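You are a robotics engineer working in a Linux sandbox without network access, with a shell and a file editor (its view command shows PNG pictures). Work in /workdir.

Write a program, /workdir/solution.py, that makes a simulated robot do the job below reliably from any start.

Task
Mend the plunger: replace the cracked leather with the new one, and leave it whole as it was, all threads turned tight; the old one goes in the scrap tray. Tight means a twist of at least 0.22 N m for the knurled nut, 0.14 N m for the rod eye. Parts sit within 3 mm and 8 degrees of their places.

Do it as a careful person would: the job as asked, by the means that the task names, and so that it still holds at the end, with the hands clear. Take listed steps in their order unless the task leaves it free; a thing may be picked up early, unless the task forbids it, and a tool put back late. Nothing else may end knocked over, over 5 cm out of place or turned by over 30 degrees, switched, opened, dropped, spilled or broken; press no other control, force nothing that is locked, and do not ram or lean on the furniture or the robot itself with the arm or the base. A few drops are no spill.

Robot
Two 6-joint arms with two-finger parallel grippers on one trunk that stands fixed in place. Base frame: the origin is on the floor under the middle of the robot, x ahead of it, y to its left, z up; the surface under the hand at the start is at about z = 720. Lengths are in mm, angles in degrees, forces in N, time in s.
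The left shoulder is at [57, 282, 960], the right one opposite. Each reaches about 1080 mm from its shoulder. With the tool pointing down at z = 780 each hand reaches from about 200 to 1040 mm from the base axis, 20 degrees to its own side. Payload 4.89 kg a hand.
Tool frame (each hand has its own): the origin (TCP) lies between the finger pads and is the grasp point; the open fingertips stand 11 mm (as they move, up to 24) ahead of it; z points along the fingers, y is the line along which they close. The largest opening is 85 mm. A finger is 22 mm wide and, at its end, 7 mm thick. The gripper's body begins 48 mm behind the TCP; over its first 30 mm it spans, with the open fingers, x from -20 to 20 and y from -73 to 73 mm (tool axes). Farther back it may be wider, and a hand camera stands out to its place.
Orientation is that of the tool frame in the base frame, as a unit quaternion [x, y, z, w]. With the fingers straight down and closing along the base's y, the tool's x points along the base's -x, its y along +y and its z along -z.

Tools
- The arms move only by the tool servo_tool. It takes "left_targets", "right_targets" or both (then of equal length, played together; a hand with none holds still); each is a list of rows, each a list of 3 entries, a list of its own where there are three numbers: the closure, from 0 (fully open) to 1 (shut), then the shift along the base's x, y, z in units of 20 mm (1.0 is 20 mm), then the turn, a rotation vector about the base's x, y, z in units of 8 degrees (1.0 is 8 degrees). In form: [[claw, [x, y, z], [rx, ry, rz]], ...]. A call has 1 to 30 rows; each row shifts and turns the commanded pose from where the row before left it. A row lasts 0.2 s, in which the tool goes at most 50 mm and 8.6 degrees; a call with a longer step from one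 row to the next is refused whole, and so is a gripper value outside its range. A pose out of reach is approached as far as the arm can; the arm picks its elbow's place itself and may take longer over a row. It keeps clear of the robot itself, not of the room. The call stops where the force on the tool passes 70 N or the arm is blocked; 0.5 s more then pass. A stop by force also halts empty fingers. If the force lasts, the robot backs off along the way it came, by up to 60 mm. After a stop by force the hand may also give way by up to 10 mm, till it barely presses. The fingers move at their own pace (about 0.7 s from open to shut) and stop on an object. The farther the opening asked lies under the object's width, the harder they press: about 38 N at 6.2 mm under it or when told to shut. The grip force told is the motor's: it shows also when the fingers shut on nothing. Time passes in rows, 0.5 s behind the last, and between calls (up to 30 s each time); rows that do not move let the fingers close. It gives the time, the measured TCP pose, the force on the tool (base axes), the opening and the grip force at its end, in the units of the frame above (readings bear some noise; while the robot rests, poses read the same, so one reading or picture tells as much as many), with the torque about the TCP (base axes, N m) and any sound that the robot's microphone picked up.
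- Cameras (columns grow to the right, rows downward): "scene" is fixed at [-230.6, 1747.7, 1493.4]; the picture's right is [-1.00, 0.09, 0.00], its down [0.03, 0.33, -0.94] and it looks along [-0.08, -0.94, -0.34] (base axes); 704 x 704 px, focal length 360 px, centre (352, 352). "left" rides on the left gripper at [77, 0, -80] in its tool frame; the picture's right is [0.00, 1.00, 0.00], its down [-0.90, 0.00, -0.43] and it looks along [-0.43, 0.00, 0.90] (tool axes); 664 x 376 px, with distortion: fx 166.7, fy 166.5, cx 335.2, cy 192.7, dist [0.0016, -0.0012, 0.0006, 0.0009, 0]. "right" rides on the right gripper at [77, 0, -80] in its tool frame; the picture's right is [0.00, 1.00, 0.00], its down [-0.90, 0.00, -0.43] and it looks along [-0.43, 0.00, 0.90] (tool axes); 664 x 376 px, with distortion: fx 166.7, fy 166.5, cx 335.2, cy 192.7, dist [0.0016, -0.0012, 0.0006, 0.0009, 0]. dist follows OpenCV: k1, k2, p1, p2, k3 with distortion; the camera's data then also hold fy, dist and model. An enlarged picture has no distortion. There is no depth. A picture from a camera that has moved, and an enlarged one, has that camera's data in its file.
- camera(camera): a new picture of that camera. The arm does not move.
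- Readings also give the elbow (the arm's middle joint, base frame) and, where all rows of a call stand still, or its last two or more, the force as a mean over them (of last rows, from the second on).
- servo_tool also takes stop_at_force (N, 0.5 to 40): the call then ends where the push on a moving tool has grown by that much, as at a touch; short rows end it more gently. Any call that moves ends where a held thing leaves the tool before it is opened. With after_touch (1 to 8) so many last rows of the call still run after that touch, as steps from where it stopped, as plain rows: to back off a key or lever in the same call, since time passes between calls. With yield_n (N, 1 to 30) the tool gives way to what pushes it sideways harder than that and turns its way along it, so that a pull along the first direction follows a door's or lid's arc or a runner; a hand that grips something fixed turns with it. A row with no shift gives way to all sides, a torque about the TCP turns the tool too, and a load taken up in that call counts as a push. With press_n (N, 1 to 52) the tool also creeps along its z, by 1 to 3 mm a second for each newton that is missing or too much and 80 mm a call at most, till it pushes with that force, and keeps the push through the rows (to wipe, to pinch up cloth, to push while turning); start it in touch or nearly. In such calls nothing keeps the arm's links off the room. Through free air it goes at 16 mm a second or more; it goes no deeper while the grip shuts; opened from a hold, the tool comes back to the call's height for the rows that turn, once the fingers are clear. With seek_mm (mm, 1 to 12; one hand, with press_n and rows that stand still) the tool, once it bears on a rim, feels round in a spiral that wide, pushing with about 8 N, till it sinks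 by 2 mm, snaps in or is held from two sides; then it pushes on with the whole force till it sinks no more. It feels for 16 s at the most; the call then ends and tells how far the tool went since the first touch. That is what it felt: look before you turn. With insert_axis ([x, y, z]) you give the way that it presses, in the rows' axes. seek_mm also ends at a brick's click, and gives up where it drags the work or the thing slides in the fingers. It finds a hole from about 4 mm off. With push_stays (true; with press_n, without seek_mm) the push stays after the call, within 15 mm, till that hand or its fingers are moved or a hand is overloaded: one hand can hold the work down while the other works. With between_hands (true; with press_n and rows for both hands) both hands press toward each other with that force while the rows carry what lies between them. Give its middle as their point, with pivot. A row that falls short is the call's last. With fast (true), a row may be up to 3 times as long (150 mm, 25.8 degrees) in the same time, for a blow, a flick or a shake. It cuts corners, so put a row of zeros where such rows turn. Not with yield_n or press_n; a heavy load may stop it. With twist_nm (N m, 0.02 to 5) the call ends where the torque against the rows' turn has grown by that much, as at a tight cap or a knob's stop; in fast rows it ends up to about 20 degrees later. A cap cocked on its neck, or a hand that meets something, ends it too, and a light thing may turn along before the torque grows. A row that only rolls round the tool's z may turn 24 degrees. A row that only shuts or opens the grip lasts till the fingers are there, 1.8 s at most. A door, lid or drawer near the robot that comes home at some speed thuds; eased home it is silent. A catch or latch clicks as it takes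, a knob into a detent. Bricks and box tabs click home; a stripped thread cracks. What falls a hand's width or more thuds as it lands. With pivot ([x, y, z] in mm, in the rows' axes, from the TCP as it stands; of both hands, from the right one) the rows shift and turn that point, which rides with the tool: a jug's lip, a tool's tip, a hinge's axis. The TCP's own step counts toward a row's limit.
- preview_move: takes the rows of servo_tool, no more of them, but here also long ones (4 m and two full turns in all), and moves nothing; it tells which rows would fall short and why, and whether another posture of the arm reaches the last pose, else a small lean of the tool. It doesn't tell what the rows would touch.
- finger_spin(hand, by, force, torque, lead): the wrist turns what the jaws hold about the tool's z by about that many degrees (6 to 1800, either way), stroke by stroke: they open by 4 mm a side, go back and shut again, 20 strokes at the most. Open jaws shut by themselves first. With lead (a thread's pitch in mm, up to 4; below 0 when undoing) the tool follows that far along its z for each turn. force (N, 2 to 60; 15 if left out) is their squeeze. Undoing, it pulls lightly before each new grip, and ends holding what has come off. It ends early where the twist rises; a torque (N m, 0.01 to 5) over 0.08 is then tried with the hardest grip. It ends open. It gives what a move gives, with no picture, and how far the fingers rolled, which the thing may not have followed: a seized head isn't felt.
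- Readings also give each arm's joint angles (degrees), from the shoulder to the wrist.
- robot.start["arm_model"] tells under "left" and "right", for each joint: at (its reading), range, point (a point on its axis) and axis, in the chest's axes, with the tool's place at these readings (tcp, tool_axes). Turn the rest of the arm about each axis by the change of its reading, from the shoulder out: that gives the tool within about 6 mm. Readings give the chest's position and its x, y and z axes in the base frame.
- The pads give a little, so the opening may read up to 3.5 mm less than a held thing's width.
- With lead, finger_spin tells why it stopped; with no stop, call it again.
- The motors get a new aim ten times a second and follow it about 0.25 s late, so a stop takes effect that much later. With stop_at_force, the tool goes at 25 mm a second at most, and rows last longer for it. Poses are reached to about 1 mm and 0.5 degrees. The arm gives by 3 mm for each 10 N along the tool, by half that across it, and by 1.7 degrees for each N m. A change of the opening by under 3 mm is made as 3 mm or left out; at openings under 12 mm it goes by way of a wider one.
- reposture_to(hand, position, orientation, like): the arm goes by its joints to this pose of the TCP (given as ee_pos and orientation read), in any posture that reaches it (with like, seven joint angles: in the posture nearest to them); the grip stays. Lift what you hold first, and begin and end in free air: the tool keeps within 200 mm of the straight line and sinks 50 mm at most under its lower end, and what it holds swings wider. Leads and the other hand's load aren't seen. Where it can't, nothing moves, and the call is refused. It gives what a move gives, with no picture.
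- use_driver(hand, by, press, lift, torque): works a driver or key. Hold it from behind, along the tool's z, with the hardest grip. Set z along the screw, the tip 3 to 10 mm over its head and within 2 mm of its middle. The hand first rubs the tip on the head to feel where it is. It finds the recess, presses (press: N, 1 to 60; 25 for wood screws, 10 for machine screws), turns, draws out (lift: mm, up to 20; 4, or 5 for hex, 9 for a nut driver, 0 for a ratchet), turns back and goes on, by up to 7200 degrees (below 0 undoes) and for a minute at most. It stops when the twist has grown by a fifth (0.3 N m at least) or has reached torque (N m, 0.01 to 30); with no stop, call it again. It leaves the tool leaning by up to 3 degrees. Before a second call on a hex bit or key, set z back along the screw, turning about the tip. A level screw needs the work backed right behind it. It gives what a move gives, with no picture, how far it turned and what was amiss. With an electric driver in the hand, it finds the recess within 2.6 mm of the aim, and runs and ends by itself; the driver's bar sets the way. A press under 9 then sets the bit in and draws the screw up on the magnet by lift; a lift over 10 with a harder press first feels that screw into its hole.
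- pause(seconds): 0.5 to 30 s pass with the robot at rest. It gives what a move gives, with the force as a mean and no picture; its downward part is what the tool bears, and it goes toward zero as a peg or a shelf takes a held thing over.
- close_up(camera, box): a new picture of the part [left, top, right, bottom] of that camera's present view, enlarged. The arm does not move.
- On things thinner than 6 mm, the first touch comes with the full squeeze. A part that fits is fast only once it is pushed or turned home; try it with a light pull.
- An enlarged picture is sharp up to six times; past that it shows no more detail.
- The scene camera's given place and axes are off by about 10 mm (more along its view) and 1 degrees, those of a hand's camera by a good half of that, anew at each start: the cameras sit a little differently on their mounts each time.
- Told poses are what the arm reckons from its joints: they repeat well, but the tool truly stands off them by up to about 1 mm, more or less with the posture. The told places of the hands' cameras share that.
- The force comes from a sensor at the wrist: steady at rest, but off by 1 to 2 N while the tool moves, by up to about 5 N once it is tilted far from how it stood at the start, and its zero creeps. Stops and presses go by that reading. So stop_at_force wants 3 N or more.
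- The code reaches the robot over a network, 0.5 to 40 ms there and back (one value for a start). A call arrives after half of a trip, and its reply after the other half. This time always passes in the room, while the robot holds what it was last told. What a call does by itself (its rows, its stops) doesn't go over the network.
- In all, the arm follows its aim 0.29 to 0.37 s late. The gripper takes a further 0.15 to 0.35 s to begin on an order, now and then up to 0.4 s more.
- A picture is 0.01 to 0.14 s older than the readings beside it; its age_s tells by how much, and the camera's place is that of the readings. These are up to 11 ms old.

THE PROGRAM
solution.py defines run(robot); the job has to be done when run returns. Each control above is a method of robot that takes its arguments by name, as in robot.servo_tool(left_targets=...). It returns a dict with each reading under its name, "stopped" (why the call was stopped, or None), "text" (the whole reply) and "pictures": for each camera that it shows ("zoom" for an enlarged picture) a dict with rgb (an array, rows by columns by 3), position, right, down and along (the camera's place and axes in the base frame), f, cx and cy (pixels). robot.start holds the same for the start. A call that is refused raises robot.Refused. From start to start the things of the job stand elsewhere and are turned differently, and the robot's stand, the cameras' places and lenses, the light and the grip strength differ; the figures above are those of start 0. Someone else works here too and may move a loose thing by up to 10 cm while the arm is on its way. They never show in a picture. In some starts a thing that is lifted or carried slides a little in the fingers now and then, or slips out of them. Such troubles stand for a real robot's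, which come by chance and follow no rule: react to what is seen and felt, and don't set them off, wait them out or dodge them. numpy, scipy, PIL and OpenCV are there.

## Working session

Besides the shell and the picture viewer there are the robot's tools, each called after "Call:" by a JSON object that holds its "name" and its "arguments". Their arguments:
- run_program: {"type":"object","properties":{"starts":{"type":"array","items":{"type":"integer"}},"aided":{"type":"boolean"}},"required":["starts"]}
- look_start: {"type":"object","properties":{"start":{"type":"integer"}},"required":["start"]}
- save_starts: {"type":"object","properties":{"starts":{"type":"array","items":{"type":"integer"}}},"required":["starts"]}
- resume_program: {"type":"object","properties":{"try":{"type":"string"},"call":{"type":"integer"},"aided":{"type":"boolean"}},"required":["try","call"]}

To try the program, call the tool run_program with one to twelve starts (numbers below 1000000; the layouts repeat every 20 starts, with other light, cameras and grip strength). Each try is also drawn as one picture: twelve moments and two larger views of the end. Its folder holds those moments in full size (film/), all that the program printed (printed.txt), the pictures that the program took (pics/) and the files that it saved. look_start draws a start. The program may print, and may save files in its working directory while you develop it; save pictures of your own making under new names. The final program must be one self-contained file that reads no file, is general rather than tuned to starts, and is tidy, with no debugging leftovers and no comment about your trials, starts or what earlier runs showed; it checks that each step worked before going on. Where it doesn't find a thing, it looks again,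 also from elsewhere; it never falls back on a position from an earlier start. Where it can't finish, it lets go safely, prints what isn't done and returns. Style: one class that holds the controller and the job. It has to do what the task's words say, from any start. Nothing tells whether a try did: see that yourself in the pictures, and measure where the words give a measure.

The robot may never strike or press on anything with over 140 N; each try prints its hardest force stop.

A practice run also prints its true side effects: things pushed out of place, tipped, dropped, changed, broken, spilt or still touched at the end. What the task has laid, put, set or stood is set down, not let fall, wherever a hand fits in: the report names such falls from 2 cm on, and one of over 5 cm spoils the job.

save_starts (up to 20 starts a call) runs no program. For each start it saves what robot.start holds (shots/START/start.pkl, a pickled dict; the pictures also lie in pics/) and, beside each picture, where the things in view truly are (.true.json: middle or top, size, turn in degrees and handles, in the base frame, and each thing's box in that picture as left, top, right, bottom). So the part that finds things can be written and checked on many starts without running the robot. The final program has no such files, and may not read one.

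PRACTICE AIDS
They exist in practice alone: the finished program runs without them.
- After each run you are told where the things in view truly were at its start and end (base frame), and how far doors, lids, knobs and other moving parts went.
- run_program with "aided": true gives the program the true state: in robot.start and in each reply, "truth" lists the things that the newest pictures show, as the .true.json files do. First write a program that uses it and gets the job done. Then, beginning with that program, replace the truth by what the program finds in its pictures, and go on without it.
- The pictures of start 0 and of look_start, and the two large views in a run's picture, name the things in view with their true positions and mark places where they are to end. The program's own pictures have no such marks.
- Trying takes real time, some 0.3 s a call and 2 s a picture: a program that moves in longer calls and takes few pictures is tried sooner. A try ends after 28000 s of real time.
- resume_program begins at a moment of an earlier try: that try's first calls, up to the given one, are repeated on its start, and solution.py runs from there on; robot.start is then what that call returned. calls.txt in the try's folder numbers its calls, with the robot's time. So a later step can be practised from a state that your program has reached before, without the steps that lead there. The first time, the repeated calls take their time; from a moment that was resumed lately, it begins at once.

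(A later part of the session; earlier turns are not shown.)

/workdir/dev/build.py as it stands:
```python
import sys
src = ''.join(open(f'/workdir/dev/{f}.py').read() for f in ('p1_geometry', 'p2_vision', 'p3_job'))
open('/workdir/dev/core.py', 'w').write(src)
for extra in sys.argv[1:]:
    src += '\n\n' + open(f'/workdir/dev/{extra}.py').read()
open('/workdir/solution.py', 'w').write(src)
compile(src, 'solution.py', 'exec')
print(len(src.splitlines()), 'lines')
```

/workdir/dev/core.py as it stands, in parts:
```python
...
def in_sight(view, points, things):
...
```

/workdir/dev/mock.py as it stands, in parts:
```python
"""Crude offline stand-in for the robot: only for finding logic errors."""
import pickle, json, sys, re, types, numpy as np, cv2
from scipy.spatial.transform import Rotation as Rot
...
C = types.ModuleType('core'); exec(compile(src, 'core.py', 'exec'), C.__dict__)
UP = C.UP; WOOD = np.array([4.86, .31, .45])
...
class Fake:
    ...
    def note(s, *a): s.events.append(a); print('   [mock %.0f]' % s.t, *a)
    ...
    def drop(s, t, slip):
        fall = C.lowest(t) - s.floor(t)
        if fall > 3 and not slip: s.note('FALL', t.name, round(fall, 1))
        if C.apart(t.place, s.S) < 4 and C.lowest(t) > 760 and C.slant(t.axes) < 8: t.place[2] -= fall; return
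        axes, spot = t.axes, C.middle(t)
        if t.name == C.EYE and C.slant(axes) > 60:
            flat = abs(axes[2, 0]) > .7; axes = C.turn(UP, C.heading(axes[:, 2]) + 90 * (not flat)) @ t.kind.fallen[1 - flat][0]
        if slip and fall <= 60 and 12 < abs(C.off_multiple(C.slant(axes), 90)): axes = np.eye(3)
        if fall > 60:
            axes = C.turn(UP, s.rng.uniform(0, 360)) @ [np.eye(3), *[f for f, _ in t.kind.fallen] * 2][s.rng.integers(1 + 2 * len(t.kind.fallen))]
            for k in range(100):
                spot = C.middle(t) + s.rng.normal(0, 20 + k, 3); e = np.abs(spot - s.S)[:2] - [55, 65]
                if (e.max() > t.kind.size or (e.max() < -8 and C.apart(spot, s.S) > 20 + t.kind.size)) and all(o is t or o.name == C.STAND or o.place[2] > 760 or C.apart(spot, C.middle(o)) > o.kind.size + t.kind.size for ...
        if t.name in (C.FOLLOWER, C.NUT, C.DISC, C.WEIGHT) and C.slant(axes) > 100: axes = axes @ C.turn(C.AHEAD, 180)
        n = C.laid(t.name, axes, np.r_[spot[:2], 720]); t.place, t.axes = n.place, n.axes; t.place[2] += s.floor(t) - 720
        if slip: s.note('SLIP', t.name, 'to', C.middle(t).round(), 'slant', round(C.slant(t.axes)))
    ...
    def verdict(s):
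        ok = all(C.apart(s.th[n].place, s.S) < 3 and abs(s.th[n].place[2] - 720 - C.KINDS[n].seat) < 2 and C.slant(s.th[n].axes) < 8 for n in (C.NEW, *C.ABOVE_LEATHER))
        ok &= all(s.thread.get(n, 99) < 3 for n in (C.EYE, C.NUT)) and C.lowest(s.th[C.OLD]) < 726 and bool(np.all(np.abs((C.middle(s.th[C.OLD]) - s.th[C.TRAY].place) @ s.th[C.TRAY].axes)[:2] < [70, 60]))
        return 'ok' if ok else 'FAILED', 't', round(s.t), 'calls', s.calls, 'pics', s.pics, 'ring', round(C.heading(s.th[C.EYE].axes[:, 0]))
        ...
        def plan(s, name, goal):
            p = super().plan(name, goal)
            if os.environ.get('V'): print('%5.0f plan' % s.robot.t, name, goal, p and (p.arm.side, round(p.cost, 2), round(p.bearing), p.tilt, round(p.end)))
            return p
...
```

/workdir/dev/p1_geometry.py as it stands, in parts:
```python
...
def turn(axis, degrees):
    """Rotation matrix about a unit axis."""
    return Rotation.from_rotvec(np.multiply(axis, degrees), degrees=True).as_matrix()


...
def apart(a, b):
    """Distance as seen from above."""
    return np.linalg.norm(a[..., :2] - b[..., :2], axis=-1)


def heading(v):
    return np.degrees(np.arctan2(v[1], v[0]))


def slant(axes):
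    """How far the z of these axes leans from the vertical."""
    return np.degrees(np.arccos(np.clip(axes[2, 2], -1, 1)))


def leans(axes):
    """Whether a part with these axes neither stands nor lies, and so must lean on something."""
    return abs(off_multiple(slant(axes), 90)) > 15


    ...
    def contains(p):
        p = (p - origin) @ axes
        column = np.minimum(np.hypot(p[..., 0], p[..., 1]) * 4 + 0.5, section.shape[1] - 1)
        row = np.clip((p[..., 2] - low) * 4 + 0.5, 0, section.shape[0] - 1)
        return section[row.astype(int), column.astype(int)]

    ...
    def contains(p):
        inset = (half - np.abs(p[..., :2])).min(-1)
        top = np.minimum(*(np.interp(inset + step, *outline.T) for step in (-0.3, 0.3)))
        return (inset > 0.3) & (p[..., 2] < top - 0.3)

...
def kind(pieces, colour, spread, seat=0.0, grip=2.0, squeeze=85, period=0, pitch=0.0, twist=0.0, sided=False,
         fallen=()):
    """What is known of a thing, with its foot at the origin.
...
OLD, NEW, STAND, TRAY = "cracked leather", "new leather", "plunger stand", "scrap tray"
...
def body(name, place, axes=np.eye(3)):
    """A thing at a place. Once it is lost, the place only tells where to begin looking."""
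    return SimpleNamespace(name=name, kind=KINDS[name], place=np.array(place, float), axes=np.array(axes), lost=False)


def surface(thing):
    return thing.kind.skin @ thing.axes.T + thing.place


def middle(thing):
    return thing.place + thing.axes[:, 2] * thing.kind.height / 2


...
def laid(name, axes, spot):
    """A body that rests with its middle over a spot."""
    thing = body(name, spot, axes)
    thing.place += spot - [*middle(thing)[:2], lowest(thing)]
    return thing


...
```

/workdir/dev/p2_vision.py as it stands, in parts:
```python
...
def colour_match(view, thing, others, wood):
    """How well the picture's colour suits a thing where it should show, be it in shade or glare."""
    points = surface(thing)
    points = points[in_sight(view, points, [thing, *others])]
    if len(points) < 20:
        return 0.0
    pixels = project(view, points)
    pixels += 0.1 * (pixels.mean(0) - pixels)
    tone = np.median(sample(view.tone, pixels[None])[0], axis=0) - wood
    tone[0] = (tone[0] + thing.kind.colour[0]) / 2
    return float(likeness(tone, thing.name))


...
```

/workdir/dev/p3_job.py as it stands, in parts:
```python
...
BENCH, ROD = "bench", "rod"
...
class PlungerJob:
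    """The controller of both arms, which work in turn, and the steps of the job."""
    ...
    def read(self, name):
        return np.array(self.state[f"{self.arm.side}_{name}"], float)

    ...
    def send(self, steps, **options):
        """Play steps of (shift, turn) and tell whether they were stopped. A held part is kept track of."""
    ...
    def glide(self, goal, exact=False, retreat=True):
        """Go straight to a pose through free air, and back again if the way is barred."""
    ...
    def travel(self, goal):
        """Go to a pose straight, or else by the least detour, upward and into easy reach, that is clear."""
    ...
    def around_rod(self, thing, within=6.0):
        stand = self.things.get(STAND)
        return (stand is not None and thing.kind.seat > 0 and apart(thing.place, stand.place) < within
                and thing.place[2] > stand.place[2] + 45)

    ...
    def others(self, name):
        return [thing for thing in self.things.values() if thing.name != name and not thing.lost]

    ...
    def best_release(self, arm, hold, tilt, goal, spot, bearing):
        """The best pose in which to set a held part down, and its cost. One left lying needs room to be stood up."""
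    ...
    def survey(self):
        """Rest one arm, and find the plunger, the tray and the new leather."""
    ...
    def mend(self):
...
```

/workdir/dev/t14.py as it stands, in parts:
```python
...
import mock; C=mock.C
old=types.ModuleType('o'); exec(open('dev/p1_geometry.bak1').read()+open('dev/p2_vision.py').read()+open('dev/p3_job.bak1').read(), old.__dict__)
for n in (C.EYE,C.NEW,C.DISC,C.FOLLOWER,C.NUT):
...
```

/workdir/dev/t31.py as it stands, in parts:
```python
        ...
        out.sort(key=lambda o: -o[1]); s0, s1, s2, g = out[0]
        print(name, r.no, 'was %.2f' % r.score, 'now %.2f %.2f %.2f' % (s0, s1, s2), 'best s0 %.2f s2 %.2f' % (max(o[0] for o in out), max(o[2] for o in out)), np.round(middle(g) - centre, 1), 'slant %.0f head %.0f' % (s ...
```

```bash
cd /workdir; python3 - <<'E'
def sub(f, a, b):
    s = open(f).read(); assert s.count(a) == 1, (f, a, s.count(a)); open(f, 'w').write(s.replace(a, b))
m = 'dev/mock.py'
sub(m, "        axes, spot = t.axes, C.middle(t)\n", """        axes, spot = t.axes, C.middle(t); fallen = [f for f in t.kind.fallen if not C.leans(f[0])]
        if slip and fall > 60 and s.rng.random() < float(os.environ.get('LEAN', 0)):
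            B = s.th[C.STAND]
            for _ in range(20):
                k = s.rng.integers(4); out = C.turn(UP, 90 * k) @ B.axes[:, 0]; side = np.cross(UP, out); lean = s.rng.uniform(22, 62)
                if t.name not in C.PLAIN_RINGS and s.rng.random() < .5: lean += 180
                axes = C.turn(UP, C.heading(out) + s.rng.normal(0, 8)) @ C.turn(C.LEFT, lean) @ C.turn(UP, 90 * s.rng.integers(2))
                n = C.laid(t.name, axes, B.place + 120 * out + s.rng.uniform(-55, 55) * side)
                while not B.kind.pieces[0].contains((C.surface(n) - out - B.place) @ B.axes).any() and C.apart(n.place, B.place) > 40: n.place -= out
                if all(o is t or o is B or o.place[2] > 760 or C.apart(C.middle(n), C.middle(o)) > o.kind.size + t.kind.size for o in s.th.values()): break
            t.place, t.axes = n.place, n.axes; s.note('SLIP', t.name, 'to', C.middle(t).round(), 'slant', round(C.slant(t.axes)), 'LEANING'); return
""")
sub(m, "@ t.kind.fallen[1 - flat][0]", "@ fallen[1 - flat][0]")
sub(m, "[np.eye(3), *[f for f, _ in t.kind.fallen] * 2][s.rng.integers(1 + 2 * len(t.kind.fallen))]", "[np.eye(3), *[f for f, _ in fallen] * 2][s.rng.integers(1 + 2 * len(fallen))]")
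sub(m, "import pickle, json,", "import os, pickle, json,")
E
cat dev/fails.py
(V=1 SLIP=0.25 LEAN=1 timeout 560 python3 dev/mock.py 100 101 102 103 104 105 > /tmp/a.txt 2>&1 &  V=1 SLIP=0.25 LEAN=1 timeout 560 python3 dev/mock.py 106 107 108 109 110 114 > /tmp/b.txt 2>&1; wait); grep -h "START\|SLIP\|Giving\|HIT\|RAM\|FALL\|touch\|Error\|Trying again: the [fh]" /tmp/a.txt /tmp/b.txt | cut -c1-170
```

```text
import re, sys
tot = ok = slips = moves = 0
for f in sys.argv[1:]:
    buf=[]
    for l in open(f):
        buf.append(l.rstrip()[:130]); slips += 'SLIP' in l; moves += 'MOVED' in l
        if l.startswith('START'):
            tot += 1; ok += ' ok ' in l
            if 'FAILED' in l or any(k in b for b in buf for k in ('HIT', 'RAM', 'FALL', 'REACH')):
                seen = {}
                for b in buf:
                    if 'has taken' in b or 'slipped out' in b: continue
                    k=re.sub(r'\[mock \d+\]','',b); seen[k] = seen.get(k, 0) + 1
                for k, n in seen.items(): print(k, 'x%d' % n if n > 1 else '')
                print()
            buf=[]
    if buf: print('UNFINISHED', *buf[-6:], sep='\n')
print(ok, 'of', tot, 'slips', slips, 'moves', moves)
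   [mock 290] SLIP follower ring to [610. 140. 735.] slant 0
Trying again: the follower ring slipped out of the fingers.
   [mock 315] SLIP cracked leather to [738. 315. 734.] slant 0
START 100 ok t 680 calls 338 pics 114 ring 178 real 78
   [mock 104] SLIP rod eye to [778. -96. 744.] slant 141 LEANING
Giving up: no hand can get at the rod eye. Not done: rod eye to the bench; valve weight to the bench; valve disc to the bench; knurled nut to the bench; follower ring to 
START 101 FAILED t 143 calls 63 pics 44 ring 87 real 68
   [mock 277] SLIP knurled nut to [ 718. -162.  737.] slant 52 LEANING
Trying again: the fingers missed the knurled nut.
   [mock 630] SLIP rod eye to [ 731. -140.  747.] slant 40 LEANING
START 102 ok t 775 calls 386 pics 158 ring -1 real 130
   [mock 315] SLIP cracked leather to [815.  77. 746.] slant 47 LEANING
   [mock 378] SLIP new leather to [715. 145. 746.] slant 47 LEANING
   [mock 421] SLIP new leather to [817.  23. 744.] slant 40 LEANING
Giving up: the new leather is nowhere to be seen. Not done: new leather to the rod; follower ring to the rod; knurled nut to the rod; valve disc to the rod; valve weight 
START 103 FAILED t 501 calls 237 pics 153 ring 90 real 203
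   [mock 255] SLIP knurled nut to [ 753. -103.  735.] slant 33 LEANING
   [mock 310] SLIP follower ring to [687.  59. 747.] slant 60 LEANING
Trying again: the follower ring slipped out of the fingers.
START 104 ok t 694 calls 342 pics 110 ring -1 real 62
   [mock 386] SLIP follower ring to [568.  34. 743.] slant 27 LEANING
Trying again: the follower ring slipped out of the fingers.
START 106 ok t 708 calls 352 pics 105 ring -2 real 62
   [mock 155] SLIP valve disc to [656. -83. 735.] slant 28 LEANING
   [mock 303] SLIP follower ring to [ 772. -200.  746.] slant 46 LEANING
Trying again: the follower ring slipped out of the fingers.
   [mock 581] SLIP rod eye to [ 777. -170.  748.] slant 24 LEANING
Giving up: no hand can get at the rod eye. Not done: rod eye to the rod; cracked leather to the scrap tray
START 107 FAILED t 632 calls 316 pics 146 ring 78 real 186
   [mock 517] SLIP valve disc to [728.   7. 739.] slant 43 LEANING
START 108 ok t 694 calls 345 pics 101 ring -2 real 62
   [mock 162] SLIP valve disc to [510. -20. 726.] slant 0
START 109 ok t 659 calls 327 pics 103 ring -2 real 59
```

```bash
cd /workdir; cat > dev/t32.py <<'E'
# planner on leaning parts, all round the stand
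import sys, time; sys.path.insert(0, 'dev')
import mock; from mock import *
seed = int(sys.argv[1]); r = Fake(seed % 20, seed); j = C.PlungerJob(r); j.survey()
os.environ['LEAN'] = '1'; r.note = lambda *a: None
order = [C.EYE, C.WEIGHT, C.DISC, C.NUT, C.FOLLOWER, C.OLD]
saved = dict(j.things); true = dict(r.th)
for k, name in enumerate(order):
    bad = []; t0 = time.time(); costs = []
    for n in order[:k + 1]: j.things.pop(n, None)
    for i in range(int(sys.argv[2])):
        t = C.body(name, r.S + [80, 80, 200]); r.th = {C.STAND: true[C.STAND], name: t}; r.drop(t, True)
        if name in C.PLAIN_RINGS: assert C.slant(t.axes) < 90
        j.things[name] = t
        p = j.plan(name, C.BENCH)
        if not p: bad.append((np.round(C.middle(t) - r.S).tolist(), round(C.slant(t.axes)), round(abs(t.axes[2, 0]), 1)))
        else: costs.append(round(p.cost, 1))
    j.things.pop(name)
    print(name, len(bad), bad, costs, 'cpu %.0f' % (time.time() - t0), flush=True)
E
(timeout 550 python3 dev/t32.py 1 12 > /tmp/a.txt 2>&1 & timeout 550 python3 dev/t32.py 3 12 > /tmp/b.txt 2>&1; wait); cat /tmp/a.txt /tmp/b.txt
```

```text
Traceback (most recent call last):
  File "/workdir/dev/t32.py", line 12, in <module>
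    t = C.body(name, r.S + [80, 80, 200]); r.th = {C.STAND: true[C.STAND], name: t}; r.drop(t, True)
                                                                                     ~~~~~~^^^^^^^^^
  File "/workdir/dev/mock.py", line 67, in drop
    fall = C.lowest(t) - s.floor(t)
                         ~~~~~~~^^^
  File "/workdir/dev/mock.py", line 65, in floor
    return 720 + max(24 * on(C.STAND), 4 * on(C.TRAY), 10 * (C.apart(m, s.board) < 55))
                                           ~~^^^^^^^^
  File "/workdir/dev/mock.py", line 64, in <lambda>
    on = lambda n: np.all(np.abs((m - s.th[n].place) @ s.th[n].axes)[:2] < C.KINDS[n].skin.max(0)[:2])
                                      ~~~~^^^
KeyError: 'scrap tray'
Traceback (most recent call last):
  File "/workdir/dev/t32.py", line 12, in <module>
    t = C.body(name, r.S + [80, 80, 200]); r.th = {C.STAND: true[C.STAND], name: t}; r.drop(t, True)
                                                                                     ~~~~~~^^^^^^^^^
  File "/workdir/dev/mock.py", line 67, in drop
    fall = C.lowest(t) - s.floor(t)
                         ~~~~~~~^^^
  File "/workdir/dev/mock.py", line 65, in floor
    return 720 + max(24 * on(C.STAND), 4 * on(C.TRAY), 10 * (C.apart(m, s.board) < 55))
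                                           ~~^^^^^^^^
  File "/workdir/dev/mock.py", line 64, in <lambda>
    on = lambda n: np.all(np.abs((m - s.th[n].place) @ s.th[n].axes)[:2] < C.KINDS[n].skin.max(0)[:2])
                                      ~~~~^^^
KeyError: 'scrap tray'
```

```bash
cd /workdir; sed -i 's/r.th = {C.STAND: true\[C.STAND\], name: t}/r.th = {C.STAND: true[C.STAND], C.TRAY: true[C.TRAY], name: t}/' dev/t32.py
(timeout 550 python3 dev/t32.py 1 12 > /tmp/a.txt 2>&1 & timeout 550 python3 dev/t32.py 3 12 > /tmp/b.txt 2>&1; wait); cat /tmp/a.txt /tmp/b.txt
```

```text
rod eye 0 [] [np.float64(0.1), np.float64(4.8), np.float64(0.2), np.float64(5.5), np.float64(1.9), np.float64(0.1), np.float64(0.1), np.float64(0.1), np.float64(0.1), np.float64(6.4), np.float64(3.9), np.float64(0.7)] cpu 15
valve weight 0 [] [np.float64(0.4), np.float64(0.9), np.float64(0.2), np.float64(1.4), np.float64(0.9), np.float64(0.3), np.float64(0.3), np.float64(0.2), np.float64(0.2), np.float64(0.2), np.float64(0.3), np.float64(0.2)] cpu 12
valve disc 0 [] [np.float64(0.8), np.float64(0.4), np.float64(0.2), np.float64(0.3), np.float64(0.3), np.float64(0.3), np.float64(0.2), np.float64(0.2), np.float64(0.2), np.float64(0.2), np.float64(0.2), np.float64(0.3)] cpu 12
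knurled nut 0 [] [np.float64(4.8), np.float64(0.2), np.float64(0.6), np.float64(1.1), np.float64(0.2), np.float64(0.7), np.float64(0.2), np.float64(0.4), np.float64(1.1), np.float64(0.2), np.float64(0.2), np.float64(0.2)] cpu 12
follower ring 0 [] [np.float64(0.2), np.float64(0.2), np.float64(0.1), np.float64(0.2), np.float64(0.2), np.float64(0.1), np.float64(0.1), np.float64(0.2), np.float64(0.2), np.float64(0.5), np.float64(0.2), np.float64(0.1)] cpu 9
cracked leather 0 [] [np.float64(0.8), np.float64(0.3), np.float64(0.3), np.float64(1.2), np.float64(0.8), np.float64(0.3), np.float64(0.5), np.float64(0.9), np.float64(0.6), np.float64(0.4), np.float64(0.9), np.float64(0.4)] cpu 10
rod eye 1 [([75.0, 10.0, 23.0], 143, np.float64(0.6))] [np.float64(0.1), np.float64(4.2), np.float64(1.0), np.float64(1.2), np.float64(4.2), np.float64(0.2), np.float64(3.3), np.float64(6.2), np.float64(3.9), np.float64(6.1), np.float64(0.2)] cpu 21
valve weight 0 [] [np.float64(0.4), np.float64(1.7), np.float64(0.2), np.float64(0.3), np.float64(1.2), np.float64(0.2), np.float64(0.9), np.float64(0.9), np.float64(0.8), np.float64(0.2), np.float64(1.0), np.float64(0.9)] cpu 11
valve disc 0 [] [np.float64(0.5), np.float64(0.4), np.float64(0.5), np.float64(0.3), np.float64(1.0), np.float64(1.4), np.float64(1.1), np.float64(0.2), np.float64(1.1), np.float64(0.5), np.float64(0.5), np.float64(0.8)] cpu 14
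knurled nut 0 [] [np.float64(0.3), np.float64(5.1), np.float64(0.5), np.float64(0.3), np.float64(0.3), np.float64(0.8), np.float64(0.6), np.float64(0.9), np.float64(1.1), np.float64(0.2), np.float64(1.1), np.float64(0.6)] cpu 13
follower ring 0 [] [np.float64(1.0), np.float64(0.1), np.float64(0.2), np.float64(0.1), np.float64(0.2), np.float64(0.3), np.float64(0.3), np.float64(0.2), np.float64(0.1), np.float64(0.5), np.float64(0.2), np.float64(0.8)] cpu 8
cracked leather 0 [] [np.float64(0.2), np.float64(0.8), np.float64(0.5), np.float64(1.1), np.float64(0.5), np.float64(0.7), np.float64(0.7), np.float64(0.3), np.float64(1.1), np.float64(0.7), np.float64(0.8), np.float64(1.0)] cpu 9
```

```bash
cd /workdir; cat > dev/t33.py <<'E'
import sys, time; sys.path.insert(0, 'dev')
import mock; from mock import *
os.environ['LEAN'] = '1'
class J(C.PlungerJob):
    def best_guess(s, guesses, reach, earlier=()):
        r = super().best_guess(guesses, reach, earlier); name = guesses[0].name
        if hasattr(guesses[0], 'score') and any(e[0] == 'SLIP' and e[1] == name for e in s.robot.events):
            g = max(guesses, key=lambda g: g.score); t = s.robot.th[name]
            print('%4.0f' % s.robot.t, sys._getframe(1).f_code.co_name, name, len(guesses), 'score %.2f' % g.score, (C.middle(g) - C.middle(t)).round(), 'slant %.0f/%.0f' % (C.slant(g.axes), C.slant(t.axes)), flush=True)
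        return r
n = int(sys.argv[1]); r = Fake(n % 20, n, 0.25, 0); J(r).mend(); print(r.verdict())
E
(timeout 500 python3 dev/t33.py 103 > /tmp/a.txt 2>&1 & timeout 500 python3 dev/t33.py 102 > /tmp/b.txt 2>&1; wait); grep -n "" /tmp/a.txt | awk -F: '{ $1=""; print }' | tail -n +14 | awk '{ if ($0 !~ /search/ || ($0 ~ /\[ *-?[0-9]?[0-9]\. +-?[0-9]?[0-9]\. /)) print }' | cut -c1-120 | head -50; echo; head -24 /tmp/b.txt | cut -c1-120
```

```text
  340 take cracked leather 1 score 0.63 [-0. -0.  0.] slant 47/47
  361 see_again cracked leather 1 score 0.78 [-0.  0. -0.] slant 0/0
    [mock 378] SLIP new leather to [715. 145. 746.] slant 47 LEANING
 Trying again  the new leather slipped out of the fingers.
  383 see_again new leather 9 score 0.00 [ 35. -75.  27.] slant 0/47
  383 search new leather 94 score 0.67 [-0. -0.  0.] slant 47/47
  386 confirm new leather 95 score 0.69 [ 0. -0.  0.] slant 47/47
  387 take new leather 1 score 0.67 [-0. -0.  0.] slant 47/47
  408 see_again new leather 2 score 0.77 [ 0. -0. -0.] slant 0/0
  411 take new leather 2 score 0.79 [ 0. -0. -0.] slant 0/0
    [mock 421] SLIP new leather to [817.  23. 744.] slant 40 LEANING
 Trying again  the new leather slipped out of the fingers.
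  426 search new leather 94 score 0.72 [30.  4.  3.] slant 132/40
  428 confirm new leather 95 score 0.24 [15.  0.  5.] slant 90/40
  431 search new leather 94 score 0.27 [6. 2. 5.] slant 125/40
  438 search new leather 94 score 0.25 [-2.  1.  5.] slant 90/40
  442 search new leather 94 score 0.32 [5. 0. 5.] slant 125/40
  442 search new leather 94 score 0.29 [13. 59.  5.] slant 90/40
  446 search new leather 94 score 0.30 [-7. -5.  5.] slant 125/40
  450 search new leather 94 score 0.25 [11. -3. -3.] slant 155/40
  471 search new leather 94 score 0.51 [-3. -0.  3.] slant 55/40
  473 confirm new leather 95 score 0.21 [ 2.  0. -4.] slant 0/40
  476 search new leather 94 score 0.27 [6. 3. 3.] slant 55/40
  476 search new leather 94 score 0.24 [-13. -25.   5.] slant 124/40
  484 search new leather 94 score 0.27 [ 8. -1.  6.] slant 121/40
  484 search new leather 94 score 0.20 [-23.  34.  15.] slant 90/40
  487 search new leather 94 score 0.30 [ 6.  0. -1.] slant 152/40
  492 search new leather 94 score 0.35 [20.  4.  6.] slant 123/40
  492 search new leather 94 score 0.08 [  3. -28.  -3.] slant 155/40
  494 search new leather 94 score 0.38 [30. -4.  5.] slant 131/40
  494 search new leather 94 score 0.47 [-55.  37.  -3.] slant 161/40
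  496 confirm new leather 95 score 0.36 [-54.  48.  -3.] slant 155/40
 Giving up  the new leather is nowhere to be seen. Not done  new leather to the rod; follower ring to the rod; knurled n
 ('FAILED', 't', 501, 'calls', 237, 'pics', 153, 'ring', 90)

Trying again: the valve disc slipped out of the fingers.
   [mock 277] SLIP knurled nut to [ 718. -162.  737.] slant 52 LEANING
Trying again: the knurled nut slipped out of the fingers.
 283 search knurled nut 39 score 0.43 [-211.   42.   -1.] slant 69/52
 283 search knurled nut 39 score 0.44 [-214.  -56.   -1.] slant 63/52
 284 search knurled nut 39 score 0.76 [-199.   44.    0.] slant 90/52
 286 confirm knurled nut 40 score 0.47 [-198.   43.    0.] slant 90/52
 287 take knurled nut 1 score 0.56 [-199.   44.    0.] slant 90/52
Trying again: the fingers missed the knurled nut.
 298 see_again knurled nut 1 score -0.06 [-200.   44.    0.] slant 90/52
 298 see_again knurled nut 1 score 0.28 [-203.   43.    0.] slant 90/52
 298 search knurled nut 39 score 0.71 [-197.   43.    0.] slant 90/52
 301 confirm knurled nut 40 score 0.26 [-210.   38.   -2.] slant 23/52
 304 see_again knurled nut 1 score 0.43 [-202.   44.    0.] slant 90/52
 304 search knurled nut 39 score 0.51 [-124.   -4.    0.] slant 60/52
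 304 search knurled nut 39 score 0.53 [-125.   89.   -0.] slant 60/52
 304 search knurled nut 39 score 0.38 [-90. 297.   1.] slant 52/52
 304 search knurled nut 39 score 0.47 [-209.  -57.   -4.] slant 25/52
 306 confirm knurled nut 40 score 0.42 [-125.   90.    0.] slant 60/52
 309 see_again knurled nut 1 score 0.33 [-204.   51.    0.] slant 90/52
 309 search knurled nut 39 score 0.73 [-0. -0.  0.] slant 52/52
 315 confirm knurled nut 40 score 0.71 [-0.  0. -0.] slant 52/52
 317 take knurled nut 1 score 0.73 [ 0. -0. -0.] slant 52/52
 338 see_again knurled nut 1 score 0.85 [ 0. -0. -0.] slant 0/0
```

```bash
cd /workdir; cat > dev/t34.py <<'E'
import sys, time; sys.path.insert(0, 'dev')
import mock; from mock import *
os.environ['LEAN'] = '0.5'
class J(C.PlungerJob):
    def best_guess(s, guesses, reach, earlier=()):
        g = super().best_guess(guesses, reach, earlier)
        if g:
            t = s.robot.th[g.name]; p = C.surface(g); o = s.others(g.name)
            a, b = C.in_sight(g.view, p, [g, *o]).mean(), C.in_sight(g.view, p, [g]).mean()
            print('VIS', 'true' if np.linalg.norm(C.middle(g) - C.middle(t)) < 10 else 'phantom', g.name.replace(' ', '_'), 'rod' if s.around_rod(g) else 'off', '%.2f %.2f %.2f' % (g.score, a, b), flush=True)
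        return g
for n in map(int, sys.argv[1:]):
    r = Fake(n % 20, n, 0.25, 0); J(r).mend(); print('START', n, r.verdict())
E
(timeout 560 python3 dev/t34.py 102 121 122 123 124 > /tmp/a.txt 2>&1 & timeout 560 python3 dev/t34.py 125 126 127 128 129 > /tmp/b.txt 2>&1; wait); grep -h START /tmp/a.txt /tmp/b.txt; grep -h "^VIS phantom" /tmp/a.txt /tmp/b.txt; python3 - <<'E'
import collections, numpy as np
d = collections.defaultdict(list)
for f in ('/tmp/a.txt', '/tmp/b.txt'):
    for l in open(f):
        w = l.split()
        if w[:2] == ['VIS', 'true']: d[w[2], w[3]].append([float(x) for x in w[4:]])
for k, v in sorted(d.items()): v = np.array(v); print(k, len(v), 'visible min %.2f med %.2f' % (v[:, 1].min(), np.median(v[:, 1])), 'ratio min %.2f' % (v[:, 1] / v[:, 2]).min())
E
```

```text
START 102 ('ok', 't', 831, 'calls', 415, 'pics', 156, 'ring', 178)
START 121 ('ok', 't', 795, 'calls', 403, 'pics', 141, 'ring', -2)
START 122 ('ok', 't', 691, 'calls', 345, 'pics', 114, 'ring', -2)
START 123 ('ok', 't', 742, 'calls', 364, 'pics', 112, 'ring', -2)
START 124 ('ok', 't', 740, 'calls', 363, 'pics', 128, 'ring', -2)
START 125 ('FAILED', 't', 388, 'calls', 180, 'pics', 106, 'ring', 45)
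START 126 ('ok', 't', 699, 'calls', 348, 'pics', 113, 'ring', -2)
START 127 ('ok', 't', 653, 'calls', 325, 'pics', 89, 'ring', -2)
START 128 ('ok', 't', 768, 'calls', 380, 'pics', 152, 'ring', -1)
START 129 ('ok', 't', 799, 'calls', 393, 'pics', 140, 'ring', -2)
VIS phantom valve_weight off 0.47 0.23 0.58
VIS phantom valve_weight off 0.53 0.07 0.54
VIS phantom valve_weight off 0.50 0.16 0.59
VIS phantom valve_weight off 0.76 0.10 0.54
VIS phantom plunger_stand off 0.56 0.55 0.55
VIS phantom knurled_nut off 0.65 0.09 0.60
VIS phantom knurled_nut off 0.56 0.09 0.58
VIS phantom knurled_nut off 0.86 0.10 0.59
VIS phantom knurled_nut off 0.77 0.12 0.59
VIS phantom knurled_nut off 0.89 0.07 0.59
VIS phantom knurled_nut off 0.85 0.10 0.59
VIS phantom knurled_nut off 0.78 0.12 0.59
VIS phantom knurled_nut off 0.68 0.13 0.53
VIS phantom knurled_nut off 0.87 0.09 0.59
VIS phantom knurled_nut off 0.77 0.12 0.59
VIS phantom knurled_nut off 0.86 0.09 0.59
VIS phantom knurled_nut off 0.76 0.12 0.59
VIS phantom valve_weight off 0.76 0.11 0.53
VIS phantom knurled_nut off 0.55 0.21 0.55
VIS phantom knurled_nut off 0.47 0.34 0.54
VIS phantom knurled_nut off 0.48 0.34 0.54
VIS phantom knurled_nut off 0.82 0.12 0.52
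VIS phantom knurled_nut off 0.55 0.61 0.62
VIS phantom knurled_nut off 0.47 0.42 0.52
VIS phantom knurled_nut off 0.80 0.12 0.59
VIS phantom knurled_nut off 0.49 0.34 0.54
VIS phantom rod_eye off 0.46 0.08 0.47
('cracked_leather', 'off') 30 visible min 0.27 med 0.42 ratio min 0.98
('cracked_leather', 'rod') 11 visible min 0.42 med 0.43 ratio min 0.88
('follower_ring', 'off') 46 visible min 0.21 med 0.50 ratio min 0.92
('follower_ring', 'rod') 19 visible min 0.39 med 0.40 ratio min 0.75
('knurled_nut', 'off') 48 visible min 0.24 med 0.53 ratio min 0.73
('knurled_nut', 'rod') 19 visible min 0.50 med 0.50 ratio min 0.91
('new_leather', 'off') 44 visible min 0.43 med 0.49 ratio min 1.00
('new_leather', 'rod') 9 visible min 0.43 med 0.43 ratio min 0.90
('plunger_stand', 'off') 248 visible min 0.08 med 0.40 ratio min 0.54
('rod_eye', 'off') 45 visible min 0.30 med 0.41 ratio min 0.86
('rod_eye', 'rod') 20 visible min 0.37 med 0.48 ratio min 1.00
('scrap_tray', 'off') 52 visible min 0.41 med 0.71 ratio min 0.80
('valve_disc', 'off') 37 visible min 0.39 med 0.53 ratio min 1.00
('valve_disc', 'rod') 20 visible min 0.49 med 0.50 ratio min 0.92
('valve_weight', 'off') 41 visible min 0.20 med 0.53 ratio min 0.98
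('valve_weight', 'rod') 19 visible min 0.49 med 0.50 ratio min 0.92
```

```bash
cd /workdir; python3 - <<'E'
def sub(f, a, b):
    s = open(f).read(); assert s.count(a) == 1, (f, a, s.count(a)); open(f, 'w').write(s.replace(a, b))
sub('dev/p2_vision.py', '''    """How well the picture's colour suits a thing where it should show, be it in shade or glare."""
    points = surface(thing)
    points = points[in_sight(view, points, [thing, *others])]
    if len(points) < 20:
        return 0.0
''', '''    """How well the picture's colour suits a thing, be it in shade or glare; 0 if others would hide most of it."""
    facing = surface(thing)[in_sight(view, surface(thing), [thing])]
    points = facing[in_sight(view, facing, others)]
    if len(points) < max(20, 0.45 * len(facing)):
        return 0.0
''')
E
python3 dev/build.py; grep -v "^VIS" /tmp/b.txt | head -12 | cut -c1-150
(V=1 SLIP=0.25 LEAN=0.5 timeout 560 python3 dev/mock.py 125 102 130 131 132 > /tmp/a.txt 2>&1 &  V=1 SLIP=0.25 LEAN=0.5 MOVE=0.15 timeout 560 python3 dev/mock.py 133 134 135 136 137 > /tmp/b.txt 2>&1; wait); python3 dev/fails.py /tmp/a.txt /tmp/b.txt | cut -c1-130
```

```text
1394 lines
   [mock 103] SLIP rod eye to [729. -68. 755.] slant 102
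Trying again: the rod eye slipped out of the fingers.
   [mock 303] SLIP knurled nut to [ 769. -170.  737.] slant 46 LEANING
Trying again: the knurled nut slipped out of the fingers.
Trying again: the knurled nut is not where it was seen.
Trying again: the knurled nut is not where it was seen.
Trying again: the knurled nut is not where it was seen.
Trying again: the knurled nut is not where it was seen.
Giving up: no hand can get at the knurled nut. Not done: knurled nut to the bench; follower ring to the bench; cracked leather to the scrap tray; new 
START 125 ('FAILED', 't', 388, 'calls', 180, 'pics', 106, 'ring', 45)
   [mock 130] SLIP valve weight to [606. -10. 760.] slant 90
Trying again: the valve weight slipped out of the fingers.
8 of 8 slips 22 moves 6
```

```bash
cd /workdir; grep -h START /tmp/a.txt /tmp/b.txt; cat > dev/leaners.py <<'E'
class Leaners(Dev):
    """Practice only: parts are let fall on an edge of the stand's base, to exercise the recovery."""
    rng = None
    def put(self, goal, tilt):
        if self.rng is None:
            self.rng = np.random.default_rng(int(self.robot.start["pictures"]["left"]["rgb"].astype(int).sum())); self.left = 4; self.had = set()
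        name = self.hold.name
        if self.left and (name, goal) not in self.had and self.rng.random() < 0.4:
            self.had.add((name, goal)); stand = self.things[STAND]
            for _ in range(6):
                k = self.rng.integers(4); half = (55, 65)[k % 2]; out = turn(UP, 90 * k) @ stand.axes[:, 0]
                spot = stand.place + (half + self.rng.uniform(3, 8)) * out + self.rng.uniform(-45, 45) * np.cross(UP, out) + UP * self.rng.uniform(36, 50)
                cost, pose = self.best_release(self.arm, self.hold, tilt, BENCH, spot, self.pose()[3])
                if cost < 2:
                    self.left -= 1
                    self.travel(pose + [0, 0, 120, 0, 0]); self.glide(pose)
                    log("DROP", name, _f(middle(self.things[name])))
                    self.arm.claw = float(np.clip(1 - (self.hold.width + 14) / 85, 0, 1)); self.send([np.zeros(6)])
        self.had.add((name, goal))
        return super().put(goal, tilt)
def run(robot):
    job = Leaners(robot)
    try: job.mend()
    except Exception: _tb.print_exc(file=_sys.stdout)
    log("END")
E
python3 dev/build.py hooks leaners
```

```text
START 125 ok t 804 calls 397 pics 151 ring -2 real 128
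START 102 ok t 831 calls 415 pics 156 ring 178 real 101
START 130 ok t 694 calls 344 pics 104 ring -2 real 60
START 131 ok t 730 calls 364 pics 110 ring -2 real 68
START 132 ok t 654 calls 328 pics 94 ring -2 real 56
START 133 ok t 809 calls 396 pics 222 ring -2 real 309
START 134 ok t 705 calls 350 pics 116 ring 178 real 66
START 135 ok t 750 calls 374 pics 133 ring 178 real 106
1505 lines
```

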